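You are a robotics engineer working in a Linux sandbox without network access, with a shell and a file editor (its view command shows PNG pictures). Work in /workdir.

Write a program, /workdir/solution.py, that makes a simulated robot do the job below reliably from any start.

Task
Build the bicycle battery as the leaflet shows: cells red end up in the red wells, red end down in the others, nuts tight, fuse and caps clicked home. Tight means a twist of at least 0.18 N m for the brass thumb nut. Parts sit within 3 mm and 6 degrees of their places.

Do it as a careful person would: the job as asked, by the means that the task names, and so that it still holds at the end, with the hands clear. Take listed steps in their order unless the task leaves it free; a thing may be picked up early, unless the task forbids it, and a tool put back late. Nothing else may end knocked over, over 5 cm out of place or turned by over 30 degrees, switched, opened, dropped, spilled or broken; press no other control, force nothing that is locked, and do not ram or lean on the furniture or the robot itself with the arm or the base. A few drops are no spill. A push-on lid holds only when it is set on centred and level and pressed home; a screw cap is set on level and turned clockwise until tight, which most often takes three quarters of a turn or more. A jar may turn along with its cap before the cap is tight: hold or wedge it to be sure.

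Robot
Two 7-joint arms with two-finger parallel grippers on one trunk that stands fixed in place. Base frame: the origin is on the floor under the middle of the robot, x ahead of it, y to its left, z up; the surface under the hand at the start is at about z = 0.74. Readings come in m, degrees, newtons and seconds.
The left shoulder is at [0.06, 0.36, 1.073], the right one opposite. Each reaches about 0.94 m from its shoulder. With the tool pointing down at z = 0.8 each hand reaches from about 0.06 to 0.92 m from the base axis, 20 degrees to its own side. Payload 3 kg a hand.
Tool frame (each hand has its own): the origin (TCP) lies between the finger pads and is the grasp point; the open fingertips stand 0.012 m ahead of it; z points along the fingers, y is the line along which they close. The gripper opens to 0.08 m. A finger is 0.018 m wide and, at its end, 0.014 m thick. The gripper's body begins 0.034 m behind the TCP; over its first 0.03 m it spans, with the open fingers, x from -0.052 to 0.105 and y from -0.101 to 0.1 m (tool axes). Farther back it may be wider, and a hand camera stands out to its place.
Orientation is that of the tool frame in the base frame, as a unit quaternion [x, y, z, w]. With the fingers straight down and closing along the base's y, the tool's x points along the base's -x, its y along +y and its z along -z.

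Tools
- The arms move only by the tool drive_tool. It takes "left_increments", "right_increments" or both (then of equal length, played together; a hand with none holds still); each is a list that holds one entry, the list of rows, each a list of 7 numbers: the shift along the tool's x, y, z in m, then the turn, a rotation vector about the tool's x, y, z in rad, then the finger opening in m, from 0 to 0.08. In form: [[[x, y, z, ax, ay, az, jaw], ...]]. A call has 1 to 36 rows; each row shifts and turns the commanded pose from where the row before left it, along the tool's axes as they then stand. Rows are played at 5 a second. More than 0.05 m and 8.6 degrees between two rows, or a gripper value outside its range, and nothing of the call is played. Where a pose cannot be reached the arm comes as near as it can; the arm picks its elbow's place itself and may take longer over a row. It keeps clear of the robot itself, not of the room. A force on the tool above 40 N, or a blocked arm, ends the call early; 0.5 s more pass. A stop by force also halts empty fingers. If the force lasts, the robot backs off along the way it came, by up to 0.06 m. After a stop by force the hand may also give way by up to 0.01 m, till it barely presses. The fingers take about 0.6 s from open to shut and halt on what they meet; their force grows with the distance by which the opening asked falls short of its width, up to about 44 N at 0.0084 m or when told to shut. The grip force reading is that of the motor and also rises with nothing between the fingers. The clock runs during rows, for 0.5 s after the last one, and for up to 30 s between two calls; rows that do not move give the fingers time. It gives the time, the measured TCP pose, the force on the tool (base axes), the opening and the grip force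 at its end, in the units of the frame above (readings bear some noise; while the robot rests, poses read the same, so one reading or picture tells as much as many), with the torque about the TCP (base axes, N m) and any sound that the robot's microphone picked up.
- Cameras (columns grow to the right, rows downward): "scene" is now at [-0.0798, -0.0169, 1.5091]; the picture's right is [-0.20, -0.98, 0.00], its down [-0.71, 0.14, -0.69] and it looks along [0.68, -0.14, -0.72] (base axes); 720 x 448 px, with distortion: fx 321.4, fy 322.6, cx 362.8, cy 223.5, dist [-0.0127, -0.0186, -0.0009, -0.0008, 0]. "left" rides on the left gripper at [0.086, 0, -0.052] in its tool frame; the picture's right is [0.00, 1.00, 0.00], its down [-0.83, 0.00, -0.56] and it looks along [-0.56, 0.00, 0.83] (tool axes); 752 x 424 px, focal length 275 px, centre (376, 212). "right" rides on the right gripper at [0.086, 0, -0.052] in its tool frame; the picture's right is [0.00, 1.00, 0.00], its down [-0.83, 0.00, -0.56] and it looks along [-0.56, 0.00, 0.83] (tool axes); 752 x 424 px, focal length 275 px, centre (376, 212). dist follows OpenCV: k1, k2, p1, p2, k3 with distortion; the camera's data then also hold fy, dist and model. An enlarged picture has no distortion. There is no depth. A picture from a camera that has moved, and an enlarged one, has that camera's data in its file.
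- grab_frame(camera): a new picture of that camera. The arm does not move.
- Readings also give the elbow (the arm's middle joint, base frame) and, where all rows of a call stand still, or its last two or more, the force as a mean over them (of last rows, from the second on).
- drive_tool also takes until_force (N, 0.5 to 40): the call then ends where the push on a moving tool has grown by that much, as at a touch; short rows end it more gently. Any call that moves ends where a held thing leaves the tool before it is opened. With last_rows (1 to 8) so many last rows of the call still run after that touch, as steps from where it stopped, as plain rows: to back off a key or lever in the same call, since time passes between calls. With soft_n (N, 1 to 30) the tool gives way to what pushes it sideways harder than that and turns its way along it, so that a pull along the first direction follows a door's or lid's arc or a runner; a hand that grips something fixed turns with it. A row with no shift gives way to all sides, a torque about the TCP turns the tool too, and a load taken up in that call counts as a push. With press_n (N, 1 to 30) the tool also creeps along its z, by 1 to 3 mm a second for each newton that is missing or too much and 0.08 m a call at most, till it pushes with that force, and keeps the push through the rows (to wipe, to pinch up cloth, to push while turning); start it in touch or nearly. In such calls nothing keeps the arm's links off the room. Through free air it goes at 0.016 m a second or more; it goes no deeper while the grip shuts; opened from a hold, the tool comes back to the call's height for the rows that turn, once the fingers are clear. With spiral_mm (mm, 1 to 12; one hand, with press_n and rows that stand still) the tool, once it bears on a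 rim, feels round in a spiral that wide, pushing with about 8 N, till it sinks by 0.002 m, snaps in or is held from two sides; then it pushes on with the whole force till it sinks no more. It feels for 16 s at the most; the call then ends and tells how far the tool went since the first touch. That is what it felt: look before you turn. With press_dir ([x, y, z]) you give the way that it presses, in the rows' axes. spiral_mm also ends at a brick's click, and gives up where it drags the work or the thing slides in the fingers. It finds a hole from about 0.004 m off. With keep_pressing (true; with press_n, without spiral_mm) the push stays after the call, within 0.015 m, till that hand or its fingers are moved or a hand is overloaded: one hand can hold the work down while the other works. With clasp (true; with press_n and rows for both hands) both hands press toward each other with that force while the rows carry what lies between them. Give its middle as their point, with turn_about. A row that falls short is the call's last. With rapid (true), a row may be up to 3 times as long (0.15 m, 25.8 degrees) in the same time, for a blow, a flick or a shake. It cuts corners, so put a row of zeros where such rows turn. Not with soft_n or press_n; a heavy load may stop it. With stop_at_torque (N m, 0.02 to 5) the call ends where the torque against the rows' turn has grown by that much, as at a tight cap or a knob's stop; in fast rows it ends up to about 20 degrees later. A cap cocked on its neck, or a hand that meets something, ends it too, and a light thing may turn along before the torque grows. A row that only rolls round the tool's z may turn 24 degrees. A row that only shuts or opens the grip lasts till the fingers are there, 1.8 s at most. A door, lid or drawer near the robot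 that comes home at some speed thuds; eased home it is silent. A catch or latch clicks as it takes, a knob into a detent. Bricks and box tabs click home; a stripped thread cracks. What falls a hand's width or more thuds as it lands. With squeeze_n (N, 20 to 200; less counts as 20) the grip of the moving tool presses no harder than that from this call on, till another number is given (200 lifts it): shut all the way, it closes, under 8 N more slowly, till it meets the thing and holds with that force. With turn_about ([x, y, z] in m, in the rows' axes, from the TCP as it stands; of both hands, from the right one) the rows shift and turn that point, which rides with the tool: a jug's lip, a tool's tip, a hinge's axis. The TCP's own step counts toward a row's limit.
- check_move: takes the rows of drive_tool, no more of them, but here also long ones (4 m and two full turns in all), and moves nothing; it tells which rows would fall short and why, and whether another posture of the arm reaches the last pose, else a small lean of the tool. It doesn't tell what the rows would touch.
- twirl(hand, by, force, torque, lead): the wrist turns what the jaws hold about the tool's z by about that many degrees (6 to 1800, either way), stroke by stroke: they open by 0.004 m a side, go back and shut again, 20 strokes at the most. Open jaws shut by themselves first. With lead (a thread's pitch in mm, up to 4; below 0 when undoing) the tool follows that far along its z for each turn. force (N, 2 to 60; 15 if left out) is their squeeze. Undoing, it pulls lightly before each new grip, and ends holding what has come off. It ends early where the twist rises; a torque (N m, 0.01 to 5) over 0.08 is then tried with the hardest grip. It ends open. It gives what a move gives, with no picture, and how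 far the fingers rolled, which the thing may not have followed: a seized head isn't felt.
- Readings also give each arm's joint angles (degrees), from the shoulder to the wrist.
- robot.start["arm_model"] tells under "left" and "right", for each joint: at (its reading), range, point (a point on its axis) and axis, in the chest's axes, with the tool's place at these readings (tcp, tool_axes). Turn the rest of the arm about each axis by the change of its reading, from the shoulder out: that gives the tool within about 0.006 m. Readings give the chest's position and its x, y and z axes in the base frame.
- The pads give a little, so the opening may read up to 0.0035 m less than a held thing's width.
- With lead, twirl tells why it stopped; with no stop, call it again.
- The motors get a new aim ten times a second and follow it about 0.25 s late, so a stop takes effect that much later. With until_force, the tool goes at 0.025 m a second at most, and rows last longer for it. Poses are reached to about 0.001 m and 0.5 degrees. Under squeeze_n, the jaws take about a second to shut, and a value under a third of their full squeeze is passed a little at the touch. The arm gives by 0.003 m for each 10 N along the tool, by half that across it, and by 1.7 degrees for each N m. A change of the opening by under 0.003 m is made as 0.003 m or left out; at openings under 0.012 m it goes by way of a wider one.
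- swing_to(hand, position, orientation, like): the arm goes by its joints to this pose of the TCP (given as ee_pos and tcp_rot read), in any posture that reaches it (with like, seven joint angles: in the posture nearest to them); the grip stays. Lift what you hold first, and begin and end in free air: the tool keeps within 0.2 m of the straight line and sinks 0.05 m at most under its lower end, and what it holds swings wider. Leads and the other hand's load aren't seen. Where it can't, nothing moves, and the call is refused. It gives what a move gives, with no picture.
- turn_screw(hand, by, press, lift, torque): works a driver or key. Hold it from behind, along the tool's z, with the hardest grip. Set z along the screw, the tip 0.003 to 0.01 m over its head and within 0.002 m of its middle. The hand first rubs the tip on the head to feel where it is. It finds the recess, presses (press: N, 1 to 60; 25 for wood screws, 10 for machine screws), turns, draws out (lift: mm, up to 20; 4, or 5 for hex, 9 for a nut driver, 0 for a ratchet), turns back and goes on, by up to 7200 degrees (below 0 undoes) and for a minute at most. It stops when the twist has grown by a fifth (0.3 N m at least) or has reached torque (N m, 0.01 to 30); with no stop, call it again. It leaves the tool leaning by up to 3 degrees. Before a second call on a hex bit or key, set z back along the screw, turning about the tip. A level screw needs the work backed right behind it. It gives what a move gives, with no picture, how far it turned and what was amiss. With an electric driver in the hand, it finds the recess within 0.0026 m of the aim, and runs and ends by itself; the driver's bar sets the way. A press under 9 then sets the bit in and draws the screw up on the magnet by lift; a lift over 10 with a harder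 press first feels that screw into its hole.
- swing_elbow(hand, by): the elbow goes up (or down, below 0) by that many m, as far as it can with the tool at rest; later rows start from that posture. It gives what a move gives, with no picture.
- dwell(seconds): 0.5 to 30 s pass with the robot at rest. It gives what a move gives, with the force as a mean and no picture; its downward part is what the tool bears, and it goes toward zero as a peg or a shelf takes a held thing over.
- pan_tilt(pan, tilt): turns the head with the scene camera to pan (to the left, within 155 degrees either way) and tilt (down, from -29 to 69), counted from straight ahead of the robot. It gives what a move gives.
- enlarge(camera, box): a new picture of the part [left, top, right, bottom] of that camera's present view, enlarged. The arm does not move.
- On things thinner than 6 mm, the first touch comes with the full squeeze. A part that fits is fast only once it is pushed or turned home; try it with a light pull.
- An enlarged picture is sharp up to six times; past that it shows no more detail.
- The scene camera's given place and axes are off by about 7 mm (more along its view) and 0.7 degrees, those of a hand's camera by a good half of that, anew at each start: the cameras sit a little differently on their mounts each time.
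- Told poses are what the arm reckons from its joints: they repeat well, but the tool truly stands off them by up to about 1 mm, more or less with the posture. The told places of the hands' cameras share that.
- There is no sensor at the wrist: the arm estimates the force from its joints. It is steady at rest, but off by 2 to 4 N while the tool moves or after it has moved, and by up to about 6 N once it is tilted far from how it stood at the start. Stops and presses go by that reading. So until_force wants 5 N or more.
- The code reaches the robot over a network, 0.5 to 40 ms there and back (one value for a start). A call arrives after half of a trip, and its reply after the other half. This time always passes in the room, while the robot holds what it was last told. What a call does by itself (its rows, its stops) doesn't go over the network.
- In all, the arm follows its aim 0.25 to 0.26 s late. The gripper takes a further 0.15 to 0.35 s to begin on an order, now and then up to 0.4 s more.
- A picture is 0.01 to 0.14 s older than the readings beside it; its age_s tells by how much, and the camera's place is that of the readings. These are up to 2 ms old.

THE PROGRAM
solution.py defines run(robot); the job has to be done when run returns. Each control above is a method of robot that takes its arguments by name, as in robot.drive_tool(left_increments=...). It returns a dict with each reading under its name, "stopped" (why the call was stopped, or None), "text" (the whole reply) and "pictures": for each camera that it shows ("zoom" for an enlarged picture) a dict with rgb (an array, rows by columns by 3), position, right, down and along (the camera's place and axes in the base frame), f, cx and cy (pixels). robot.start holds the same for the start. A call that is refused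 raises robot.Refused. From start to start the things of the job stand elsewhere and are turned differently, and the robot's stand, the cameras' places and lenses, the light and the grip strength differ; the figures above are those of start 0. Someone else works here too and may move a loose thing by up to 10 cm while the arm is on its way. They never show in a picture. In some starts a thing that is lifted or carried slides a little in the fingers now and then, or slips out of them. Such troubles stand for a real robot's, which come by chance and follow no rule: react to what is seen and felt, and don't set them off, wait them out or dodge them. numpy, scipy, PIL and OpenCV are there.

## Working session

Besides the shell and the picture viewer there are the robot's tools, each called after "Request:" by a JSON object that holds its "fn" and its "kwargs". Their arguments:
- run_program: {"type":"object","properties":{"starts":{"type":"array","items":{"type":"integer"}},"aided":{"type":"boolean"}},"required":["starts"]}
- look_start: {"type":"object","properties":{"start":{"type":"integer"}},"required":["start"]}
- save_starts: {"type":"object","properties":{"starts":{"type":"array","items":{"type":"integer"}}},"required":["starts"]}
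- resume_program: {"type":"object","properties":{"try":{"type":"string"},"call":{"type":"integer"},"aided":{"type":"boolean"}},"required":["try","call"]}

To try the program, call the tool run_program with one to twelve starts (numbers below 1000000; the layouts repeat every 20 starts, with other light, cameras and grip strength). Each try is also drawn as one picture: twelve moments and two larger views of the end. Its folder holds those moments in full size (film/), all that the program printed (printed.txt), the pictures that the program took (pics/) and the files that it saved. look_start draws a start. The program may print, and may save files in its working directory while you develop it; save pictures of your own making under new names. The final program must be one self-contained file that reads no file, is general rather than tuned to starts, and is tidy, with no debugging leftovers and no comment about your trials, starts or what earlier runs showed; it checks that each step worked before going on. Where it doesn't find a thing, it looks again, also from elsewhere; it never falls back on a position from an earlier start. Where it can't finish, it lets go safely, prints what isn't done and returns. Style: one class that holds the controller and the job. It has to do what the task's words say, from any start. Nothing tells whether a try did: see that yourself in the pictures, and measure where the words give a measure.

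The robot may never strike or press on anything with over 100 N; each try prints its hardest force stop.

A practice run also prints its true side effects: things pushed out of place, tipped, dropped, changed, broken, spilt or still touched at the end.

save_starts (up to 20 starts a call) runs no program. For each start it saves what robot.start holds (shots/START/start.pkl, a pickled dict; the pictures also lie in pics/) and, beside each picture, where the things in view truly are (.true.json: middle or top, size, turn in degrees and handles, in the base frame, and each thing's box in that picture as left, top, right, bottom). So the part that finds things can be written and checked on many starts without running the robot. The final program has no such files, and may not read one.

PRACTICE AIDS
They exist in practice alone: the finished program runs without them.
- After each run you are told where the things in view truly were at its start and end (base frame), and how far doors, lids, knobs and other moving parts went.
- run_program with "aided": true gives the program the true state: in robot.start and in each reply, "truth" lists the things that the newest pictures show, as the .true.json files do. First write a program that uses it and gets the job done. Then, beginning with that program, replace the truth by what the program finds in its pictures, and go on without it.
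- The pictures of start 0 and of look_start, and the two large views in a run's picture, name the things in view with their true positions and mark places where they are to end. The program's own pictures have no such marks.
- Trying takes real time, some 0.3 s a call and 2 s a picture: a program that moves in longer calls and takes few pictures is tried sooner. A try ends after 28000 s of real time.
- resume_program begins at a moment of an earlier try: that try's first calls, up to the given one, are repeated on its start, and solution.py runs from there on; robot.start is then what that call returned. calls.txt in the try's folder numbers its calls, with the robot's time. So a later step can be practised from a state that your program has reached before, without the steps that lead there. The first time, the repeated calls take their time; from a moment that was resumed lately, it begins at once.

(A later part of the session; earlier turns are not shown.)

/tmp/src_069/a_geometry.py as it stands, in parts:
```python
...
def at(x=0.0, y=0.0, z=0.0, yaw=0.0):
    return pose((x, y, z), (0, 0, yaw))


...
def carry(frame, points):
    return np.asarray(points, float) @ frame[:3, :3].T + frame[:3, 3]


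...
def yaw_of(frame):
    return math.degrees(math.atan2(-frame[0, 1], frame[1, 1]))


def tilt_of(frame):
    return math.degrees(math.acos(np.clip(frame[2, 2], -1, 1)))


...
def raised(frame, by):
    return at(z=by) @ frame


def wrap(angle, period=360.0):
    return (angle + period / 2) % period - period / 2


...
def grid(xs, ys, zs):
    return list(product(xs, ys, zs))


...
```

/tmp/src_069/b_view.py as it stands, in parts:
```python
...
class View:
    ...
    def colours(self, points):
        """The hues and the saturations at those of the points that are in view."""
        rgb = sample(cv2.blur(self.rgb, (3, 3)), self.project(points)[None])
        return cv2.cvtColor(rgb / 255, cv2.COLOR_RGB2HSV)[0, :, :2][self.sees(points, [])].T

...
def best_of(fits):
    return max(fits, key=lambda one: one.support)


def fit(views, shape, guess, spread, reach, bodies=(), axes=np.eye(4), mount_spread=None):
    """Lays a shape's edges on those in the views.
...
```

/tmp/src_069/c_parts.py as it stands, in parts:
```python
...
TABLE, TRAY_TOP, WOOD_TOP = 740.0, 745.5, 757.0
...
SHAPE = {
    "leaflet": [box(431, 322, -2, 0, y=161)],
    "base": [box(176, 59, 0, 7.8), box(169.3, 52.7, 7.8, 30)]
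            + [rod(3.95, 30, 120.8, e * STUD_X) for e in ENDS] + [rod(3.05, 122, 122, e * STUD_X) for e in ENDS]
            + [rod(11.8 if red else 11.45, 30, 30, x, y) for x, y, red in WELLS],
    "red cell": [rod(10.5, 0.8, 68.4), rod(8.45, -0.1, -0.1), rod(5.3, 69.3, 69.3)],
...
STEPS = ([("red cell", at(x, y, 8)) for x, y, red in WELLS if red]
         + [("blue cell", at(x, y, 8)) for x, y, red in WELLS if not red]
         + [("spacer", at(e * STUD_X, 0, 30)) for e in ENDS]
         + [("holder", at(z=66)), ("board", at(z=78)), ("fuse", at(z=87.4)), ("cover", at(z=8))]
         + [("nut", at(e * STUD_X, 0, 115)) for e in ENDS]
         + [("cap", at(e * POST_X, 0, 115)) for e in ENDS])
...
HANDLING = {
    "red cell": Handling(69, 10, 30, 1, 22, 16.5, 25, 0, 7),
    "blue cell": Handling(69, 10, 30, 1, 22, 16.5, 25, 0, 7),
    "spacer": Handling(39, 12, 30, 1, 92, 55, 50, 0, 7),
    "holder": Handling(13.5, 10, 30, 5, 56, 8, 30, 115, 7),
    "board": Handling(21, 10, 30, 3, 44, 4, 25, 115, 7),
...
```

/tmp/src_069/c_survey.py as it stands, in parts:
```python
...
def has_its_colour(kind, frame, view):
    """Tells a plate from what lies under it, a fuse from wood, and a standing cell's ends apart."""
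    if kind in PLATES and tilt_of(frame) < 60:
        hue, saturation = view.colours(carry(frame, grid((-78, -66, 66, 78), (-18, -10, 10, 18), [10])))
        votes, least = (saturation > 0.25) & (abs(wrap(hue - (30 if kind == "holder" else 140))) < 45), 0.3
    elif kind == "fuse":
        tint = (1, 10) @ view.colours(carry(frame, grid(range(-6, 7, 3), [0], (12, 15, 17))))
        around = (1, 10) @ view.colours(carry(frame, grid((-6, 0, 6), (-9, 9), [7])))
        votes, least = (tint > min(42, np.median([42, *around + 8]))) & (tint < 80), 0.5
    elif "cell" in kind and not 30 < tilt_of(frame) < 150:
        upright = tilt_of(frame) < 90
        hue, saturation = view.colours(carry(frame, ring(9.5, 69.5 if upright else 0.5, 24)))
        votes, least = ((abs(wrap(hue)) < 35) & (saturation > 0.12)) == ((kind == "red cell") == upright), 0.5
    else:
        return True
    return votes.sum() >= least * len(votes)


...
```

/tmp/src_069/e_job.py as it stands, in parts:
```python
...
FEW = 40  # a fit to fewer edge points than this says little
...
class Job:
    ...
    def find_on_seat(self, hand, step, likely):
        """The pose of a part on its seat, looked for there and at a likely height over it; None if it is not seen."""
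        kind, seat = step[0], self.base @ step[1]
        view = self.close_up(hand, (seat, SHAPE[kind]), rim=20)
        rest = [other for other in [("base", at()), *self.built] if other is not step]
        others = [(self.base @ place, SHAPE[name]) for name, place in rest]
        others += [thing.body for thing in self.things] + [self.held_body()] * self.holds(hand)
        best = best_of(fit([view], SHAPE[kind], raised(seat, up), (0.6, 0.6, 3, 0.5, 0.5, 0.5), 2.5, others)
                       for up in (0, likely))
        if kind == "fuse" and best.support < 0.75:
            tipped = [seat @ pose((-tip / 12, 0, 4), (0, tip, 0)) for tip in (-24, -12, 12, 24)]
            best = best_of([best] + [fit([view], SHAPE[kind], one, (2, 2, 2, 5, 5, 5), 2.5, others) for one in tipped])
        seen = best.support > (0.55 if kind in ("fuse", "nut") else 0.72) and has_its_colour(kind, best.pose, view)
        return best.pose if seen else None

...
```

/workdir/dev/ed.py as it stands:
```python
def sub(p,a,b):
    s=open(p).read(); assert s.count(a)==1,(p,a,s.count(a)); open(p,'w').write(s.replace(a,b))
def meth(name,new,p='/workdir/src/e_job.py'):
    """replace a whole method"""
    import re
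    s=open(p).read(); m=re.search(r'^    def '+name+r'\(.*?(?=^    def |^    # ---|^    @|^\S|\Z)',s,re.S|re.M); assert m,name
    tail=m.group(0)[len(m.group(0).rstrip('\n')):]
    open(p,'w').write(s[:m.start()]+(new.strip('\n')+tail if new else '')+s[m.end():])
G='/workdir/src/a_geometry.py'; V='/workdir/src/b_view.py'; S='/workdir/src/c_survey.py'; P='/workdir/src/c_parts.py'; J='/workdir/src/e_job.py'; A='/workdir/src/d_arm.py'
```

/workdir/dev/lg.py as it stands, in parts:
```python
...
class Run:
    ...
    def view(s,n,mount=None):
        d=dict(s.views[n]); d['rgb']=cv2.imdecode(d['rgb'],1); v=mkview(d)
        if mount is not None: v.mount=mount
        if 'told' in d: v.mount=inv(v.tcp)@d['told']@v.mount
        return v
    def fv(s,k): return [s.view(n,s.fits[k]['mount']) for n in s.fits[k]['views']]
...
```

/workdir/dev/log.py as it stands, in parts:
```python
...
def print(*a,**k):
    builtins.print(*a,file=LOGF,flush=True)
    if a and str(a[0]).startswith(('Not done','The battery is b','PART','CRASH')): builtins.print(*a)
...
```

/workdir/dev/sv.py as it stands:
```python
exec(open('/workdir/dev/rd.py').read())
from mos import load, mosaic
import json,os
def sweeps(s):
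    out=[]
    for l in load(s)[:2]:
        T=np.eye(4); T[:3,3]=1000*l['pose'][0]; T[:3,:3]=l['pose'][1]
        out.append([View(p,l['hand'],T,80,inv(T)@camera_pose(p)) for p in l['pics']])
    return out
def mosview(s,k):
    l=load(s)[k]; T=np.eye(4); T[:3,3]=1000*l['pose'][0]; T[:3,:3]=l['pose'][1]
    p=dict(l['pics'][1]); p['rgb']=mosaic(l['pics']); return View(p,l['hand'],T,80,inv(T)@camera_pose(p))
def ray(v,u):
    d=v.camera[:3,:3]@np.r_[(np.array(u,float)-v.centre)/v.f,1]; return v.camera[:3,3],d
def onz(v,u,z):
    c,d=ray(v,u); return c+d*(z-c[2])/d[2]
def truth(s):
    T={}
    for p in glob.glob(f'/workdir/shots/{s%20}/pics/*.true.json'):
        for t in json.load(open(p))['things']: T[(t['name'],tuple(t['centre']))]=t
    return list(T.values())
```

```bash
cd /workdir && grep -n "def colours" -A12 src/b_view.py; grep -n "has_its_colour" src/*.py; cat dev/lg.py; sed -n 1,200p dev/log.py; sed -n 468,490p src/e_job.py
```

```text
37:    def colours(self, points):
38-        """The hues and the saturations at those of the points that are in view."""
39-        rgb = sample(cv2.blur(self.rgb, (3, 3)), self.project(points)[None])
40-        return cv2.cvtColor(rgb / 255, cv2.COLOR_RGB2HSV)[0, :, :2][self.sees(points, [])].T
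41-
42-    def edges(self, frame, shape, bodies):
43-        """A shape's visible edge points (its own frame), their pixels and normals in the picture."""
44-        eye = carry(inv(frame), self.camera[:3, 3])
45-        points, along = outline(shape, eye, max(1.0, 9 * norm(eye) / self.f))
46-        free = self.sees(carry(frame, points), [(frame, shape), *bodies])
47-        points, along = points[free], along[free]
48-        pixels = self.project(carry(frame, points))
49-        along = self.project(carry(frame, points + 0.1 * along)) - pixels
src/c_survey.py:95:def has_its_colour(kind, frame, view):
src/e_job.py:473:        if (found.support < 0.45 or newest.support < 0.35 or not has_its_colour(thing.kind, found.pose, views[-1])
src/e_job.py:842:        seen = best.support > (0.55 if kind in ("fuse", "nut") else 0.72) and has_its_colour(kind, best.pose, view)
exec(open('/workdir/dev/sv.py').read())
import zlib,base64
class Run:
    def __init__(s,run):
        s.dir=glob.glob(f'/workdir/runs/{run}*')[0]; L=pickle.load(open(s.dir+'/log.pkl','rb')); s.views,s.fits,s.states=L['views'],L['fits'],L['states']
        for f in s.fits: f['shape']=[Prism(*p) for p in f['shape']]; f['bodies']=[(a,[Prism(*p) for p in b]) for a,b in f['bodies']]
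    def view(s,n,mount=None):
        d=dict(s.views[n]); d['rgb']=cv2.imdecode(d['rgb'],1); v=mkview(d)
        if mount is not None: v.mount=mount
        if 'told' in d: v.mount=inv(v.tcp)@d['told']@v.mount
        return v
    def fv(s,k): return [s.view(n,s.fits[k]['mount']) for n in s.fits[k]['views']]
    def draw(s,k):
        f=s.fits[k]; v=s.fv(k)[-1]; im=u8(v); _,px,n=v.edges(f['pose'],f['shape'],f['bodies'])
        if len(px):
            off,ok=v.step_near(px,n,3)
            for u,g in zip(px,ok&(abs(off)<1.5)): cv2.circle(im,tuple(np.round(u*16).astype(int)),18,(0,255,255) if g else (255,0,255),-1,cv2.LINE_AA,4)
        return im
    def show(s,items,cols=2,scale=1):
        mont([u8(s.view(int(k[1:]))) if str(k)[0]=='v' else s.draw(int(k)) for k in items],'/workdir/v/a.png',cols=cols,scale=scale,labels=[k if str(k)[0]=='v' else f"#{k} {s.fits[int(k)]['tag']} {s.fits[int(k)]['support']:.2f}" for k in items])
    def state(s,call): return [b for c,t,b in s.states if c==call][-1]
if __name__=='__main__' and len(sys.argv)>2 and sys.argv[0].endswith('lg.py'):
    R=Run(sys.argv[1])
    if sys.argv[2]=='state': open('/tmp/state.py','w').write('\nSTATE=%r\nCALL0=%s\n'%(base64.b64encode(R.state(int(sys.argv[3]))),sys.argv[3]))
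    else: it=sys.argv[2:]; R.show(it,2 if len(it)<=6 else 3,1 if len(it)<=6 else .68)


import pickle, sys, time, traceback, builtins
LOGF=open('log.txt','w')
def print(*a,**k):
    builtins.print(*a,file=LOGF,flush=True)
    if a and str(a[0]).startswith(('Not done','The battery is b','PART','CRASH')): builtins.print(*a)
np.set_printoptions(precision=2, suppress=True, linewidth=220)
LENS = np.array([[0, -0.8290, -0.5592, 86], [1, 0, 0, 0], [0, -0.5592, 0.8290, -52], [0, 0, 0, 1]])
LOG={'views':[],'fits':[],'states':[]}; CALLS=[0]; QUIET=[False]
_fit=fit
def fit(views,shape,guess,spread,reach,bodies=(),axes=np.eye(4),mount_spread=None):
    r=_fit(views,shape,guess,spread,reach,bodies,axes,mount_spread)
    if not QUIET[0]:
        f=sys._getframe(1)
        while f.f_code.co_name in('locate','best_of','<listcomp>','<genexpr>') or f.f_code.co_name=='fit_mount': f=f.f_back
        LOG['fits'].append(dict(tag=f.f_code.co_name,views=[v.n for v in views],shape=[tuple(p) for p in shape],guess=guess,pose=r.pose,support=r.support,count=r.count,spread=tuple(spread),reach=reach,axes=axes,mount=views[0].mount,bodies=[(a,[tuple(p) for p in b]) for a,b in bodies]))
        d=twist(inv(guess)@r.pose)
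        print(f"      fit#{len(LOG['fits'])-1} {f.f_code.co_name} v{views[-1].n} s={r.support:.2f} n={r.count} d={r.pose[:3,3]-guess[:3,3]} r={d[3:]}")
    return r
class Counting:
    def __init__(s,r): s.r=r; s.start=r.start; s.Refused=r.Refused; CALLS[0]=CALL0
    def __getattr__(s,n):
        def call(**k):
            CALLS[0]+=1
            try: return getattr(s.r,n)(**k)
            except s.Refused as e: print('   REFUSED',n,e); raise
        return call
KEEP=('mount','calibrated','out','base','wood','free','jaw','inland','leeway')
class Dev(Job):
    def p(s,*a): print(f"[{s.reading['time_s']:.0f}s c{CALLS[0]}]",*a)
    def picture(s,hand,window=None):
        v=super().picture(hand,window); v.n=len(LOG['views']); d=dict(v.__dict__)
        d['rgb']=cv2.imencode('.jpg',v.rgb.astype(np.uint8),[cv2.IMWRITE_JPEG_QUALITY,96,cv2.IMWRITE_JPEG_SAMPLING_FACTOR,cv2.IMWRITE_JPEG_SAMPLING_FACTOR_444])[1]; d['call']=CALLS[0]; d['tag']=sys._getframe(2).f_code.co_name
        LOG['views'].append(d); return v
    def note(s,reply):
        super().note(reply)
        t=[l for l in reply['text'].split('\n') if l and not l.startswith(('left_','right_','chest','head','time_s','right joints','left joints','stopped in row','stops so far'))]
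        if t: print('      >>',[l[:200] for l in t])
    def play(s,h,poses,**k):
        ok=super().play(h,poses,**k); f=sys._getframe(1)
        while f.f_code.co_name in('move','roll','set_jaw'): f=f.f_back
        if not ok or k: print(f"      play c{CALLS[0]} {f.f_code.co_name} {h} ok={ok} {k} z={s.tcp(h)[2,3]:.1f} err={s.tcp(h)[:3,3]-poses[-1][:3,3]} rot={twist(inv(poses[-1])@s.tcp(h))[3:]} F={s.reading[h+'_contact_force']} T={s.reading[h+'_ft_torque']} jaw={s.opening(h):.1f}/{s.reading[h+'_gripper_force']:.0f}N {str(s.reading['stopped'])[:90]}")
        return ok
    def unwind(s,h):
        q=s.reading[h+'_joint angles']; c=CALLS[0]; super().unwind(h)
        if CALLS[0]>c: s.p('   swing',h,q,'->',s.reading[h+'_joint angles'])
    def identify(s):
        QUIET[0]=True; t=time.process_time()
        try: m=super().identify()
        finally: QUIET[0]=False
        s.p(f'identify {time.process_time()-t:.0f}s missing',dict(+m),'base',None if s.base is None else (s.base[:2,3],round(yaw_of(s.base),1)))
        print('      '+' '.join(f"{t.kind[:3]}{t.quality*100:.0f}({t.middle[0]:.0f},{t.middle[1]:.0f})" for t in s.things)); s.snap('identify'); return m
    def calibrate(s):
        super().calibrate(); s.p('calibrated',{h:np.r_[m[:3,3],twist(inv(LENS)@m)[3:]] for h,m in s.mount.items()}); s.snap('calibrated')
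    def grasp(s,h,thing,grip):
        s.p('GRASP',thing.kind,h,'at',thing.middle,'tilt %.0f slant %.0f'%(tilt_of(thing.pose),slant_of(s.tcp(h))),'grip',twist(grip.tool)[:3],'q',np.round(s.reading[h+'_joint angles'])); super().grasp(h,thing,grip)
    def insert(s,way,step):
        s.p('INSERT',step[0],step[1][:2,3],'cost %.1f lift %.1f slant %.0f'%(way.cost,way.lift,slant_of(way.tool)),'held',(s.load.pose@at(z=HANDLING[step[0]].height))[:3,3]); super().insert(way,step)
    def let_go(s):
        l=s.load
        if l: a=np.array(s.reading[l.hand+'_ft_torque'])
        super().let_go()
        if l and l.kind=='nut': print('      >> twist %.2f'%(a[2]-s.reading[l.hand+'_ft_torque'][2]),a-s.reading[l.hand+'_ft_torque'],'yaw %.1f'%yaw_of(s.base))
    def kept_in(s,t):
        r=super().kept_in(t)
        if norm(r-t)>1: print('      KEPT',t[:3,3].round(),(r-t)[:2,3].round())
        return r
    def leave_edge(s,h):
        a=s.tcp(h); c=CALLS[0]; super().leave_edge(h); d=s.inland[map_index(a[:3,3])]
        s.p('   EDGE %.0f'%d,(s.tcp(h)-a)[:3,3])
    def make_room(s,thing):
        b=s.base; s.p('ROOM',thing.kind,thing.middle); r=super().make_room(thing); s.p('   slid',r,(s.base-b)[:2,3]); return r
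    def nudge(s,thing):
        s.snap('nudge'); s.p('NUDGE',thing.kind,thing.middle); r=super().nudge(thing); s.p('   nudged',r); return r
    def take(s):
        if any(t.spread is ASKEW for t in s.loose()) and 'holder'!=s.todo[0][0]!='board': s.p('STRAYS',[(round(t.quality,2),t.middle.round().tolist(),round(tilt_of(t.pose))) for t in s.loose() if t.spread is ASKEW]); s.snap('stray')
        super().take()
    def set_down(s,*a):
        s.p('SET DOWN',s.load.kind); super().set_down(*a); s.snap('set down')
    def confirm(s,h,step):
        super().confirm(h,step); s.p('DONE' if not s.load else 'TOOK BACK',step[0],len(s.built),'base',s.base[:2,3],round(yaw_of(s.base),1)); s.snap('done '+step[0])
    def snap(s,tag):
        st={k:getattr(s,k) for k in KEEP}; st.update(things=[(t.kind,t.pose,t.spread is ASKEW) for t in s.things],built=[[x is b for x in STEPS].index(True) for b in s.built],load=s.load and tuple(s.load))
        import zlib
        LOG['states'].append((CALLS[0],tag,zlib.compress(pickle.dumps(st))))
    def restore(s,blob):
        import zlib,base64
        st=pickle.loads(zlib.decompress(base64.b64decode(blob)))
        for k in KEEP: setattr(s,k,st.get(k,np.full(MAP_SIZE,200.)))
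        if 'leeway' not in st: t=s.inland>0; s.leeway=depths(t|(PLACES[...,0]<PLACES[t.any(1).argmax(),0,0]+280))
        s.things=[Thing(k,p,ASKEW if a else LEVEL) for k,p,a in st['things']]; s.built=[STEPS[i] for i in st['built']]; s.todo=[x for i,x in enumerate(STEPS) if i not in st['built']]
        s.load=st['load'] and Load(*st['load'])
        if abs(s.mount['left'][0,3])<20: s.mount={h:LENS@m for h,m in s.mount.items()}; s.calibrated=False
        first=[True]; survey=s.survey
        def skip():
            if first[0] and (s.loose() or s.load) and not RESURVEY: first[0]=False; s.mapped=True
            else: survey()
        s.survey=skip
TRIES=14; CALL0=0; STATE=None; RESURVEY=False; EXPERIMENT=None
def run(robot):
    j=Dev(Counting(robot)); t=time.time()
    if STATE: j.restore(STATE)
    try: EXPERIMENT(j) if EXPERIMENT else j.run()
    except Exception: print('CRASH',traceback.format_exc())
    finally: pickle.dump(LOG,open('log.pkl','wb')); j.p('END real %.0fs cpu %.0fs'%(time.time()-t,time.process_time()))
    def look_closely(self, hand, thing, views):
        """Takes one more picture of a part and corrects its pose by all of them."""
        views.append(self.close_up(hand, thing.body, rim=6 if views else 18))
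        found = thing.inspect(views, self.bodies(thing), *(2, 0) if views[1:] else (5, 12))
        newest = fit(views[-1:], thing.shape, found.pose, [0.5] * 6, 0.6, self.bodies(thing))
        if (found.support < 0.45 or newest.support < 0.35 or not has_its_colour(thing.kind, found.pose, views[-1])
                or self.trust(Thing(thing.kind, found.pose)) == 0):
            self.doubts.append(thing)
            raise Trouble("it is not where it was seen")
        thing.pose = found.pose

    def visit(self, thing):
        """Looks at a part from right over it."""
        above = Grip(at(z=CLEAR + 20) @ downward(), 70, 0)
        frames = [at(*thing.middle[:2], 0, yaw) for yaw in FULL_TURN]
        ways = self.ways(thing.kind, frames, [above], self.terrain(), "take")
        if ways:
            (hand, _), way = min(ways.items(), key=lambda item: item[1].cost)
            self.travel(hand, way.tool, jaw=80)
            self.look_closely(hand, thing, [])

    def take(self):
        pick = self.best_pick()
```

```bash
cd /workdir && cat > /tmp/t.py <<'E'
import sys; sys.argv=['x']; exec(open('/workdir/dev/lg.py').read())
from multiprocessing import Pool
def feat(v,frame):
    h,s=v.colours(carry(frame,grid((-60,-45,45,60),(-18,-6,6,18),[107])))
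    if not len(h): return (0,np.nan,np.nan)
    return (len(h),np.mean((s>0.25)&(abs(wrap(h-140))<45)),np.median(s))
def one(d):
    run=d.split('/')[-2]
    try: R=Run(run)
    except Exception as e: return []
    out=[]
    for k,f in enumerate(R.fits):
        if f['tag'] in('find_on_seat','look_closely') and f['shape']==list(SHAPE['cover']) and tilt_of(f['pose'])<30 and f['support']>0.5:
            out.append(('pos '+f['tag'],run,k,f['support'],*feat(R.fv(k)[-1],f['pose'])))
        if f['tag']=='find_on_seat' and f['shape']==list(SHAPE['board']) and f['support']>0.7 and k%2:
            v=R.fv(k)[-1]; base=f['guess'].copy(); base[2,3]=TABLE; seat=base@at(z=8)
            b=best_of(fit([v],SHAPE['cover'],raised(seat,up),(0.6,0.6,3,.5,.5,.5),2.5,f['bodies']+[(f['pose'],f['shape'])]) for up in (0,HANDLING['cover'].entry))
            out.append(('neg',run,k,b.support,*feat(v,b.pose)))
    return out
ds=[d for d in sorted(glob.glob('/workdir/runs/0[56]*/log.pkl'))]
with Pool(6) as p: res=sum(p.map(one,ds),[])
pickle.dump(res,open('/tmp/res.pkl','wb'))
for t in sorted({r[0] for r in res}):
    a=np.array([r[3:] for r in res if r[0]==t],float); print(t,len(a))
    for i,n in enumerate(['support','n','green','sat']): print('   ',n,np.nanpercentile(a[:,i],[0,1,5,50,95,99,100]).round(2))
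E
nproc; time python3 /tmp/t.py
```

```text
2
neg 26
    support [0.19 0.2  0.26 0.58 0.79 0.81 0.82]
    n [ 0.  0.  0.  0. 12. 12. 12.]
    green [0.   0.   0.   0.33 0.75 0.75 0.75]
    sat [0.09 0.1  0.12 0.4  0.63 0.65 0.65]
pos find_on_seat 59
    support [0.52 0.52 0.59 0.9  0.94 0.95 0.95]
    n [ 0.    2.32  4.   16.   16.   16.   16.  ]
    green [0.   0.   0.   0.   0.   0.11 0.25]
    sat [0.   0.01 0.03 0.12 0.29 0.39 0.39]
pos look_closely 133
    support [0.85 0.85 0.86 0.93 0.96 0.97 0.97]
    n [16. 16. 16. 16. 16. 16. 16.]
    green [0. 0. 0. 0. 0. 0. 0.]
    sat [0.03 0.03 0.05 0.14 0.3  0.35 0.37]
real	0m5.833s
user	0m8.319s
sys	0m2.155s
```

```bash
cd /workdir && cat > /tmp/t.py <<'E'
import sys; sys.argv=['x']; exec(open('/workdir/dev/lg.py').read())
from multiprocessing import Pool
def feat(v,frame):
    h,s=v.colours(carry(frame,grid((-60,-45,45,60),(-15,-5,5,15),(0,50,100))))
    if not len(h): return (0,np.nan,np.nan)
    return (len(h),np.mean((s>0.25)&(abs(wrap(h-140))<45)),np.mean((s>0.4)))
def one(d):
    run=d.split('/')[-2]
    try: R=Run(run)
    except Exception as e: return []
    out=[]
    for k,f in enumerate(R.fits):
        if f['tag'] in('find_on_seat','look_closely') and f['shape']==list(SHAPE['cover']) and tilt_of(f['pose'])<30 and f['support']>0.7:
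            out.append(('pos '+f['tag'],run,k,f['support'],*feat(R.fv(k)[-1],f['pose'])))
        if f['tag']=='find_on_seat' and f['shape']==list(SHAPE['board']) and f['support']>0.7 and k%2:
            v=R.fv(k)[-1]; base=f['guess'].copy(); base[2,3]=TABLE; seat=base@at(z=8)
            for up in (0,HANDLING['cover'].entry/2,HANDLING['cover'].entry):
                b=fit([v],SHAPE['cover'],raised(seat,up),(0.6,0.6,3,.5,.5,.5),2.5,f['bodies']+[(f['pose'],f['shape'])])
                out.append(('neg %d'%up,run,k,b.support,*feat(v,b.pose)))
    return out
ds=[d for d in sorted(glob.glob('/workdir/runs/0[3-6]*/log.pkl'))]
with Pool(2) as p: res=sum(p.map(one,ds),[])
pickle.dump(res,open('/tmp/res.pkl','wb'))
for t in sorted({r[0] for r in res}):
    a=np.array([r[3:] for r in res if r[0]==t],float); print(t,len(a))
    for i,n in enumerate(['support','n','green','sat>.4']): print('   ',n,np.nanpercentile(a[:,i],[0,1,5,50,95,99,100]).round(2))
E
time python3 /tmp/t.py; sed -n 40,100p src/c_parts.py
```

```text
neg 0 37
    support [0.18 0.18 0.19 0.26 0.34 0.39 0.4 ]
    n [44. 44. 44. 44. 48. 48. 48.]
    green [0.29 0.29 0.31 0.59 0.7  0.73 0.75]
    sat>.4 [0.39 0.39 0.4  0.67 0.77 0.77 0.77]
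neg 41 37
    support [0.13 0.13 0.15 0.23 0.31 0.34 0.34]
    n [36.   36.   36.   38.   40.4  43.28 44.  ]
    green [0.2  0.25 0.37 0.71 0.87 0.91 0.92]
    sat>.4 [0.25 0.26 0.3  0.61 0.81 0.82 0.82]
neg 82 37
    support [0.   0.   0.   0.53 0.81 0.82 0.83]
    n [23.   23.36 24.   27.   32.   32.   32.  ]
    green [0.16 0.2  0.28 0.48 0.7  0.76 0.79]
    sat>.4 [0.07 0.08 0.17 0.52 0.76 0.81 0.81]
pos find_on_seat 74
    support [0.83 0.83 0.85 0.9  0.94 0.95 0.95]
    n [48. 48. 48. 48. 48. 48. 48.]
    green [0.   0.   0.   0.   0.02 0.03 0.04]
    sat>.4 [0.   0.   0.   0.   0.1  0.27 0.31]
pos look_closely 175
    support [0.85 0.85 0.87 0.93 0.96 0.97 0.97]
    n [48. 48. 48. 48. 48. 48. 48.]
    green [0.   0.   0.   0.   0.02 0.04 0.04]
    sat>.4 [0.   0.   0.   0.02 0.21 0.28 0.29]
    "holder": [box(169.3, 52.6, 0, 12)] + [rod(5.2, 12, 12, e * STUD_X) for e in ENDS]
              + [rod(11.7, 12, 12, x, y) for x, y, _ in WELLS],
    "board": [box(166, 48, 0, 8), box(24, 10, 8, 16), box(16, 3.3, 16, 16)]
             + [rod(4.5, 8, 8, e * STUD_X) for e in ENDS]
             + [box(10.3, 7.4, 8.2, 8.2, PITCH * k, e * 16.5) for k in range(-2, 3) for e in ENDS],
    "fuse": [box(18.9, 5.2, 6.6, 19)] + [box(5.4, 0.8, 0, 6.6, e * 4.6) for e in ENDS],
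    "cover": [box(176, 59.6, 0, 107)] + [rod(4.4, 107, 107, e * STUD_X) for e in ENDS]
             + [rod(r, low, high, e * POST_X) for e in ENDS
                for r, low, high in ((6.35, 107, 113), (5.6, 114, 114), (2.6, 114, 114))],
    "nut": [rod(12.1, 0.8, 11.3), rod(11.43, 12, 12), rod(4.24, 12, 12), rod(9.9, -1.2, -1.2), rod(4.24, -1.2, -1.2)],
    "cap": [rod(9.8, 0, 13.2), rod(9, 14, 14), rod(7.8, 0, 0), rod(6.6, 0, 0)],
}

# The leaflet's steps: each part with its seat in the base's frame. A "red cell" is one that is to
# stand red end up, a "blue cell" one that is to stand red end down.
STEPS = ([("red cell", at(x, y, 8)) for x, y, red in WELLS if red]
         + [("blue cell", at(x, y, 8)) for x, y, red in WELLS if not red]
         + [("spacer", at(e * STUD_X, 0, 30)) for e in ENDS]
         + [("holder", at(z=66)), ("board", at(z=78)), ("fuse", at(z=87.4)), ("cover", at(z=8))]
         + [("nut", at(e * STUD_X, 0, 115)) for e in ENDS]
         + [("cap", at(e * POST_X, 0, 115)) for e in ENDS])
SITS_ON = {"fuse": "board", "cap": "cover"}
PLATES = ("holder", "board")

# How a part is handled. height: the grasp point over its underside; play: the room around it in
# the open jaws; slack: how much higher it may be taken; entry: how far over its seat it first
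# meets the battery; drop: how far over its seat it may be let go; lean: how far the tool may lean
# at the seat; aside: how far it is held to the side so that the camera sees the battery; push: the
# force in N with which it is set on.
Handling = namedtuple("Handling", "height play squeeze slack entry drop lean aside push")
HANDLING = {
    "red cell": Handling(69, 10, 30, 1, 22, 16.5, 25, 0, 7),
    "blue cell": Handling(69, 10, 30, 1, 22, 16.5, 25, 0, 7),
    "spacer": Handling(39, 12, 30, 1, 92, 55, 50, 0, 7),
    "holder": Handling(13.5, 10, 30, 5, 56, 8, 30, 115, 7),
    "board": Handling(21, 10, 30, 3, 44, 4, 25, 115, 7),
    "fuse": Handling(20, 12, 40, 4, 6.6, 5, 50, 0, 24),
    "cover": Handling(101, 18, 40, 1, 82, 1, 25, 170, 7),
    "nut": Handling(13.5, 12, 40, 1, 7, 7.5, 4, 0, 6),
    "cap": Handling(14, 12, 30, 1, 7, 1, 25, 0, 24),
}


# By how much a part may be tipped when it is left on the table. A flat one then drops onto a face.
TIPPED = {"red cell": [90], "blue cell": [90], "spacer": [90], "fuse": [90],
          "nut": [25, 90, 105], "cap": [25, 90, 105]}


def symmetries(kind):
    """The turns about its own z that leave a part as it is."""
    return [at(yaw=yaw) for yaw in range(0, 360, 15 if SHAPE[kind][0].round else 180)]


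Grip = namedtuple("Grip", "tool width cost")


def grips(kind):
    """The ways to hold a part, well off the camera: the tool's pose in the part's frame, the jaws' width, a cost."""
    body, height = SHAPE[kind][0], HANDLING[kind].height
    middle, result = (body.low + body.high) / 2, []
    if body.round or kind == "fuse":
real	0m7.370s
user	0m11.994s
sys	0m1.060s
```

```bash
cd /workdir && python3 - <<'E'
exec(open('dev/ed.py').read())
sub(S,'''    """Tells a plate from what lies under it, a fuse from wood, and a standing cell's ends apart."""''','''    """Tells a plate or the cover from what lies under it, a fuse from wood, and a standing cell's ends apart."""''')
sub(S,'''    elif kind == "fuse":
        tint =''','''    elif kind == "cover" and tilt_of(frame) < 30:
        hue, saturation = view.colours(carry(frame, grid((-60, -45, 45, 60), (-15, -5, 5, 15), (0, 50, 100))))
        votes, least = (saturation < 0.25) | (abs(wrap(hue - 140)) > 45), 0.85
    elif kind == "fuse":
        tint =''')
E
./mk; cat > /tmp/t.py <<'E'
import sys; sys.argv=['x']; exec(open('/workdir/dev/lg.py').read())
from multiprocessing import Pool
def one(d):
    run=d.split('/')[-2]
    try: R=Run(run)
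    except Exception as e: return []
    out=[]; seen=set()
    states=[(c,pickle.loads(zlib.decompress(b))) for c,t,b in R.states if t.startswith('done')]
    for k,f in enumerate(R.fits):
        if f['tag'] not in('locate_battery',) or f['support']<0.6: continue
        n=f['views'][-1]
        if n in seen: continue
        seen.add(n); call=R.views[n]['call']
        st=[s for c,s in states if c<=call]
        if not st: continue
        st=st[-1]; built=[STEPS[i] for i in st['built']]; todo=[x for i,x in enumerate(STEPS) if i not in st['built']]
        if not todo or 'cell' in todo[0][0]: continue
        nxt=[c for c,s in states if c>call]
        # only the first look of a step
        if (len(built),) in seen: continue
        seen.add((len(built),))
        kind=todo[0][0]; v=R.fv(k)[-1]; base=at(*f['pose'][:2,3],TABLE,yaw_of(f['pose']))
        others=[(base@p,SHAPE[nm]) for nm,p in [('base',at())]+built]+list(f['bodies'])
        for step in [s for s in todo if s[0]==kind]:
            seat=base@step[1]
            for up in (0,HANDLING[kind].entry/2,HANDLING[kind].entry):
                b=fit([v],SHAPE[kind],raised(seat,up),(0.6,0.6,3,.5,.5,.5),2.5,others)
                out.append((kind,up,run,k,b.support,b.count,has_its_colour(kind,b.pose,v),(b.pose-seat)[2,3]))
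    return out
ds=[d for d in sorted(glob.glob('/workdir/runs/0[3-6]*/log.pkl'))]
with Pool(2) as p: res=sum(p.map(one,ds),[])
pickle.dump(res,open('/tmp/res.pkl','wb'))
for t in sorted({r[:2] for r in res}):
    a=[r for r in res if r[:2]==t]; s=np.array([r[4] for r in a]); th=0.55 if t[0] in('fuse','nut') else 0.72
    fp=[(r[2],r[3],round(r[4],2),r[5],round(r[7],1)) for r in a if r[4]>th and r[6]]
    print(t,len(a),np.percentile(s,[50,95,100]).round(2),'colour ok',np.mean([r[6] for r in a]).round(2),'FP',len(fp),fp[:4])
E
time python3 /tmp/t.py
```

```text
('board', 0) 68 [0.34 0.53 0.69] colour ok 0.07 FP 0 []
('board', 22.0) 68 [0.27 0.37 0.45] colour ok 0.29 FP 0 []
('board', 44) 68 [0.25 0.35 0.42] colour ok 0.29 FP 0 []
('cap', 0) 198 [0.22 0.47 0.62] colour ok 1.0 FP 0 []
('cap', 3.5) 198 [0.2  0.44 0.57] colour ok 1.0 FP 0 []
('cap', 7) 198 [0.18 0.5  1.  ] colour ok 1.0 FP 4 [('042_start123', 375, 0.92, 12, np.float64(7.0)), ('046_start146', 386, 0.89, 9, np.float64(9.3)), ('052_start163', 462, 1.0, 10, np.float64(6.6)), ('053_start183', 420, 1.0, 10, np.float64(7.6))]
('cover', 0) 65 [0.21 0.3  0.38] colour ok 0.03 FP 0 []
('cover', 41.0) 65 [0.2  0.29 0.38] colour ok 0.02 FP 0 []
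('cover', 82) 65 [0.45 0.58 0.75] colour ok 0.0 FP 0 []
('fuse', 0) 66 [0.27 0.49 0.59] colour ok 0.09 FP 0 []
('fuse', 3.3) 66 [0.27 0.46 0.66] colour ok 0.14 FP 0 []
('fuse', 6.6) 66 [0.28 0.44 0.56] colour ok 0.17 FP 0 []
('holder', 0) 69 [0.39 0.44 0.45] colour ok 0.04 FP 0 []
('holder', 28.0) 69 [0.26 0.35 0.39] colour ok 0.25 FP 0 []
('holder', 56) 69 [0.21 0.31 0.4 ] colour ok 0.26 FP 0 []
('nut', 0) 198 [0.14 0.3  0.44] colour ok 1.0 FP 0 []
('nut', 3.5) 198 [0.13 0.29 0.4 ] colour ok 1.0 FP 0 []
('nut', 7) 198 [0.15 0.31 0.5 ] colour ok 1.0 FP 0 []
('spacer', 0) 207 [0.28 0.59 0.83] colour ok 1.0 FP 4 [('046_start142', 180, 0.81, 16, np.float64(0.5)), ('060_start176', 198, 0.83, 18, np.float64(0.6)), ('060_start181', 179, 0.83, 12, np.float64(1.6)), ('068_start188', 250, 0.75, 16, np.float64(0.4))]
('spacer', 46.0) 207 [0.24 0.64 0.89] colour ok 1.0 FP 8 [('046_start140', 235, 0.76, 49, np.float64(47.2)), ('046_start142', 180, 0.74, 47, np.float64(46.6)), ('052_start151', 223, 0.83, 48, np.float64(48.9)), ('052_start155', 175, 0.89, 47, np.float64(48.3))]
('spacer', 92) 207 [0.29 0.56 0.82] colour ok 1.0 FP 1 [('046_start137', 151, 0.82, 11, np.float64(93.1))]
real	0m46.732s
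user	1m24.140s
sys	0m1.110s
```

```bash
cd /workdir && grep -n "astray" src/e_job.py; sed -i 's/for up in (0,HANDLING\[kind\].entry\/2,HANDLING\[kind\].entry):/for up in ((11,22) if HANDLING[kind].entry>20 else ()):/' /tmp/t.py && python3 /tmp/t.py; cat > /tmp/t2.py <<'E'
import sys; sys.argv=['x']; exec(open('/workdir/dev/lg.py').read())
from collections import defaultdict
res=defaultdict(list)
for d in sorted(glob.glob('/workdir/runs/0[3-6]*/log.pkl')):
    run=d.split('/')[-2]
    try: R=Run(run)
    except Exception: continue
    by=defaultdict(list)
    for k,f in enumerate(R.fits):
        if f['tag']=='find_on_seat': by[f['views'][-1]].append((k,f))
    for n,fs in by.items():
        kind=[kk for kk in SHAPE if list(SHAPE[kk])==fs[0][1]['shape']]
        if not kind: continue
        k,b=max(fs,key=lambda kf:kf[1]['support']); h=(b['pose']-fs[0][1]['guess'])[2,3]
        res[kind[0]].append((run,k,b['support'],h,b['count']))
for kind,a in res.items():
    good=[x for x in a if x[2]>0.72]
    print(kind,len(a),len(good),'count min',np.percentile([x[4] for x in good],[0,1,5,50]),'high:',[(x[0][:3]+x[0][9:],x[1],round(x[2],2),round(float(x[3]),1)) for x in good if x[3]>2.9 and kind not in('cap','fuse')][:14])
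E
python3 /tmp/t2.py; grep -n "FEW" src/*.py | head
```

```text
32:        self.calibrated, self.mapped, self.astray, self.out = False, False, False, set(HANDS)
61:        elif self.astray or not self.loose():
274:        """Looks for a part that went astray: on the seats, then askew or on other things."""
277:        self.astray = False
639:        self.astray = True
708:        self.astray = False
828:        self.astray = False
879:        """Looks whether a part that went astray is on a seat, and goes on with it there. Tells if so."""
('board', 11) 68 [0.28 0.37 0.54] colour ok 0.18 FP 0 []
('board', 22) 68 [0.27 0.37 0.45] colour ok 0.29 FP 0 []
('cover', 11) 65 [0.2  0.32 0.35] colour ok 0.03 FP 0 []
('cover', 22) 65 [0.18 0.31 0.39] colour ok 0.02 FP 0 []
('holder', 11) 69 [0.28 0.36 0.39] colour ok 0.14 FP 0 []
('holder', 22) 69 [0.26 0.36 0.41] colour ok 0.25 FP 0 []
('spacer', 11) 207 [0.26 0.57 0.68] colour ok 1.0 FP 0 []
('spacer', 22) 207 [0.23 0.53 0.64] colour ok 1.0 FP 0 []
fuse 134 109 count min [54.   56.08 64.4  85.  ] high: []
red cell 512 370 count min [49.   55.69 68.   85.  ] high: []
blue cell 455 357 count min [46.  47.  68.8 83. ] high: []
spacer 200 160 count min [63.   63.59 66.   95.5 ] high: []
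holder 99 78 count min [292.   294.31 320.85 326.  ] high: []
board 104 78 count min [219.   219.77 224.   257.  ] high: []
cover 93 74 count min [165.   167.92 171.3  189.  ] high: []
nut 632 522 count min [155. 156. 158. 174.] high: [('057159', 166, 0.82, 6.6), ('057159', 170, 0.75, 6.1), ('057159', 174, 0.81, 5.4), ('057159', 178, 0.79, 4.4), ('057159', 182, 0.79, 3.5), ('059166', 381, 0.8, 6.4), ('059166', 385, 0.78, 5.7), ('059166', 393, 0.74, 4.2), ('059166', 397, 0.75, 3.3), ('059166', 441, 0.78, 6.5), ('059166', 445, 0.82, 5.8), ('059166', 449, 0.74, 4.8), ('059166', 453, 0.74, 3.6), ('060168', 323, 0.83, 6.2)]
cap 64 60 count min [123.   123.   124.95 129.  ] high: []
src/e_job.py:11:FEW = 40  # a fit to fewer edge points than this says little
src/e_job.py:637:                best = found if found.support > best.support + 0.1 and found.count > FEW else best
src/e_job.py:665:        if steady.count < FEW:
src/e_job.py:671:                if found.support > max(best.support, steady.support + 0.1) and found.count > FEW:
src/e_job.py:782:        if blades.support > 0.9 and blades.count > FEW:
```

```bash
cd /workdir && grep -n "def best_of" -A5 src/*.py; python3 - <<'E'
exec(open('dev/ed.py').read())
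sub(J,"for up in (0, likely))","for up in (0, min(likely, 22)))")
sub(J,'''        seen = best.support > (0.55 if kind in ("fuse", "nut") else 0.72) and has_its_colour(kind, best.pose, view)
        return best.pose if seen else None''','''        seen = best.support > (0.55 if kind in ("fuse", "nut") else 0.72) and best.count > FEW / 2
        return best.pose if seen and has_its_colour(kind, best.pose, view) else None''')
E
sed -n 897,945p src/e_job.py; cat runs/069_start208/printed.txt; awk '$2>780' runs/069_start208/calls.txt | awk '{printf "%s %s %s | ", $1,int($2),substr($4,1,2)}' | fold -w 6000
```

```text
src/b_view.py:80:def best_of(fits):
src/b_view.py-81-    return max(fits, key=lambda one: one.support)
src/b_view.py-82-
src/b_view.py-83-
src/b_view.py-84-def fit(views, shape, guess, spread, reach, bodies=(), axes=np.eye(4), mount_spread=None):
src/b_view.py-85-    """Lays a shape's edges on those in the views.
    def roll(self, hand, start, axis, by, step, lead=0.0, **options):
        """Turns the tool from a pose clockwise about an upright axis, going down by the lead in each turn."""
        angles = np.linspace(0, by, math.ceil(abs(by) / step) + 1)
        poses = [at(*axis, -lead * a / 360, -a) @ at(*-axis) @ start for a in angles]
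        return self.play(hand, poses + poses[-1:], **options)

    def screw_down(self, hand, step):
        """Turns a nut down its stud, stroke by stroke, till it is tight.

        The twist is the torque that goes when the jaws open. The fingers slide round a tight nut
        before the battery turns along.
        """
        for _ in range(16):
            if not self.load:
                self.regrip(hand, step)
            axis = self.held_body()[0][:2, 3]
            room = max(self.arm[hand].rolls(self.reading[hand + "_joint angles"])[1] - 25, 1)
            free = self.roll(hand, raised(self.tcp(hand), -0.7), axis, room, 12, THREAD, stop_at_torque=0.3)
            if not free:
                self.roll(hand, self.tcp(hand), axis, 12, 3)
            torque = self.reading[hand + "_ft_torque"][2]
            self.let_go()
            if not free and torque - self.reading[hand + "_ft_torque"][2] > TIGHT:
                return
        raise Trouble("it doesn't get tight")

    def regrip(self, hand, step):
        """Winds the open hand back and takes the nut on its stud."""
        tool, handling = self.tcp(hand), HANDLING["nut"]
        back = self.arm[hand].rolls(self.reading[hand + "_joint angles"])[0] + 20
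        self.roll(hand, tool, tool[:2, 3], min(back, -1), 23.9)
        seat = self.locate_battery(hand, "nut") @ step[1]
        nut = self.find_on_seat(hand, step, min((tool - seat)[2, 3] - handling.height, handling.entry))
        if nut is None:
            raise Trouble("it is not on its stud")
        nut = raised(seat, (nut - seat)[2, 3])
        goal = at(*nut[:3, 3] + (0, 0, handling.height)) @ downward(yaw_of(self.tcp(hand)))
        if self.tcp(hand)[2, 3] > goal[2, 3] + 4:
            self.lower(hand, raised(goal, 2))
        self.settle(hand, goal)
        self.set_jaw(hand, 0, squeeze_n=handling.squeeze)
        self.load = Load(hand, "nut", inv(self.tcp(hand)) @ nut, 2 * SHAPE["nut"][0].half_x)
        self.check_load()


def run(robot):
    Job(robot).run()
nut: it doesn't get tight
The battery is built.
474 780 dr | 475 783 dr | 476 783 en | 477 784 en | 478 785 dr | 479 787 dr | 480 788 dr | 481 789 dr | 482 790 dr | 483 791 dr | 484 793 dr | 485 794 dr | 486 796 dr | 487 796 en | 488 802 dr | 489 803 dr | 490 809 sw | 491 813 dr | 492 813 en | 493 820 dr | 494 820 en | 495 823 dr | 496 824 dr | 497 824 en | 498 827 dr | 499 830 dr | 500 830 en | 501 830 en | 502 832 dr | 503 832 en | 504 833 dr | 505 834 dr | 506 835 dr | 507 836 dr | 508 837 dr | 509 843 dr | 510 844 dr | 511 848 dr | 512 848 en | 513 848 en | 514 849 dr | 515 850 dr | 516 853 dr | 517 855 dr | 518 856 dr | 519 858 dr | 520 858 en | 521 859 en | 522 860 dr | 523 861 dr | 524 867 dr | 525 868 dr | 526 869 dr | 527 872 dr | 528 872 en | 529 872 en | 530 873 dr | 531 874 dr | 532 875 dr | 533 876 dr | 534 878 dr | 535 883 dr | 536 885 dr | 537 888 dr | 538 888 en | 539 888 en | 540 889 dr | 541 890 dr | 542 892 dr | 543 893 dr | 544 894 dr | 545 899 dr | 546 901 dr | 547 904 dr | 548 904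 en | 549 904 en | 550 905 dr | 551 906 dr | 552 908 dr | 553 916 dr | 554 918 dr | 555 921 dr | 556 921 en | 557 921 en | 558 922 dr | 559 923 dr | 560 924 dr | 561 926 dr | 562 927 dr | 563 936 dr | 564 938 dr | 565 941 dr | 566 941 en | 567 941 en | 568 942 dr | 569 944 dr | 570 950 dr | 571 951 dr | 572 955 dr | 573 955 en | 574 955 en | 575 956 dr | 576 957 dr | 577 958 dr | 578 960 dr | 579 962 dr | 580 963 dr | 581 965 dr | 582 965 en | 583 966 en | 584 967 dr | 585 968 dr | 586 969 dr | 587 971 dr | 588 979 dr | 589 980 dr | 590 983 dr | 591 983 en | 592 984 en | 593 985 dr | 594 986 dr | 595 993 dr | 596 995 dr | 597 996 dr | 598 1000 dr | 599 1000 en | 600 1000 en | 601 1001 dr | 602 1002 dr | 603 1003 dr | 604 1004 dr | 605 1005 dr | 606 1013 dr | 607 1014 dr | 608 1018 dr | 609 1018 en | 610 1018 en | 611 1019 dr | 612 1020 dr | 613 1022 dr | 614 1023 dr | 615 1025 dr | 616 1026 dr | 617 1027 dr | 618 1027 en | 619 1028 en | 620 1029 dr | 621 1030 dr | 622 1032 dr | 623 1033 dr | 624 1034 dr | 625 1034 en | 626 1035 en | 627 1036 dr | 628 1037 dr | 629 1038 dr | 630 1039 dr | 631 1041 dr | 632 1042 dr | 633 1044 dr | 634 1045 dr | 635 1046 dr | 636 1046 en | 637 1047 en | 638 1048 dr | 639 1049 dr | 640 1050 dr | 641 1051 dr | 642 1052 dr | 643 1054 dr | 644 1056 dr | 645 1057 dr | 646 1060 dr | 647 1060 gr | 648 1060 en | 649 1060 en | 650 1060 en | 651 1060 en | 652 1060 en | 653 1060 en | 654 1063 dr | 655 1065 dr | 656 1065 gr | 657 1065 en | 658 1065 en | 659 1065 en | 660 1066 en | 661 1066 en | 662 1066 en | 663 1072 dr | 664 1072 gr | 665 1072 en | 666 1072 en | 667 1072 en | 668 1072 en | 669 1073 en | 670 1073 en | 671 1073 dr | 672 1075 sw | 673 1079 dr | 674 1082 dr | 675 1082 gr | 676 1082 en | 677 1082 en | 678 1082 en | 679 1082 en | 680 1082 en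 | 681 1082 en | 682 1095 dr | 683 1095 gr | 684 1095 en | 685 1095 en | 686 1095 en | 687 1095 en | 688 1095 en | 689 1095 en | 690 1098 dr | 691 1101 dr | 692 1101 gr | 693 1101 en | 694 1101 en | 695 1101 en | 696 1101 en | 697 1101 en | 698 1101 en | 699 1118 dr | 700 1118 gr | 701 1118 en | 702 1118 en | 703 1118 en | 704 1118 en | 705 1118 en | 706 1118 en | 707 1120 dr | 708 1122 dr | 709 1122 gr | 710 1122 en | 711 1122 en | 712 1122 en | 713 1122 en | 714 1122 en | 715 1122 en | 716 1143 dr | 717 1143 en | 718 1144 en | 719 1145 dr | 720 1145 en | 721 1146 en | 722 1148 dr | 723 1149 dr | 724 1150 dr | 725 1151 dr | 726 1153 dr | 727 1154 dr | 728 1155 dr | 729 1157 dr | 730 1158 dr | 731 1159 dr | 732 1159 en | 733 1162 dr | 734 1162 en | 735 1169 dr | 736 1169 en | 737 1171 dr | 738 1172 dr | 739 1172 en | 740 1175 dr | 741 1177 dr | 742 1177 en | 743 1177 en | 744 1179 dr | 745 1179 en | 746 1181 dr | 747 1182 dr | 748 1186 dr | 749 1188 dr | 750 1189 dr | 751 1189 en | 752 1192 dr | 753 1192 en | 754 1198 dr | 755 1198 en | 756 1201 dr | 757 1202 dr | 758 1202 en | 759 1204 dr | 760 1207 dr | 761 1209 dr | 762 1209 en | 763 1209 en | 764 1211 dr | 765 1211 en | 766 1213 dr | 767 1214 dr | 768 1218 dr | 769 1219 dr | 770 1220 dr | 771 1220 en | 772 1225 dr | 
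```

```bash
cd /workdir && grep -n "TIGHT" src/*.py; ./mk dev/log.py
```

```text
src/e_job.py:9:TIGHT = 0.21  # N m, with a margin
src/e_job.py:919:            if not free and torque - self.reading[hand + "_ft_torque"][2] > TIGHT:
```

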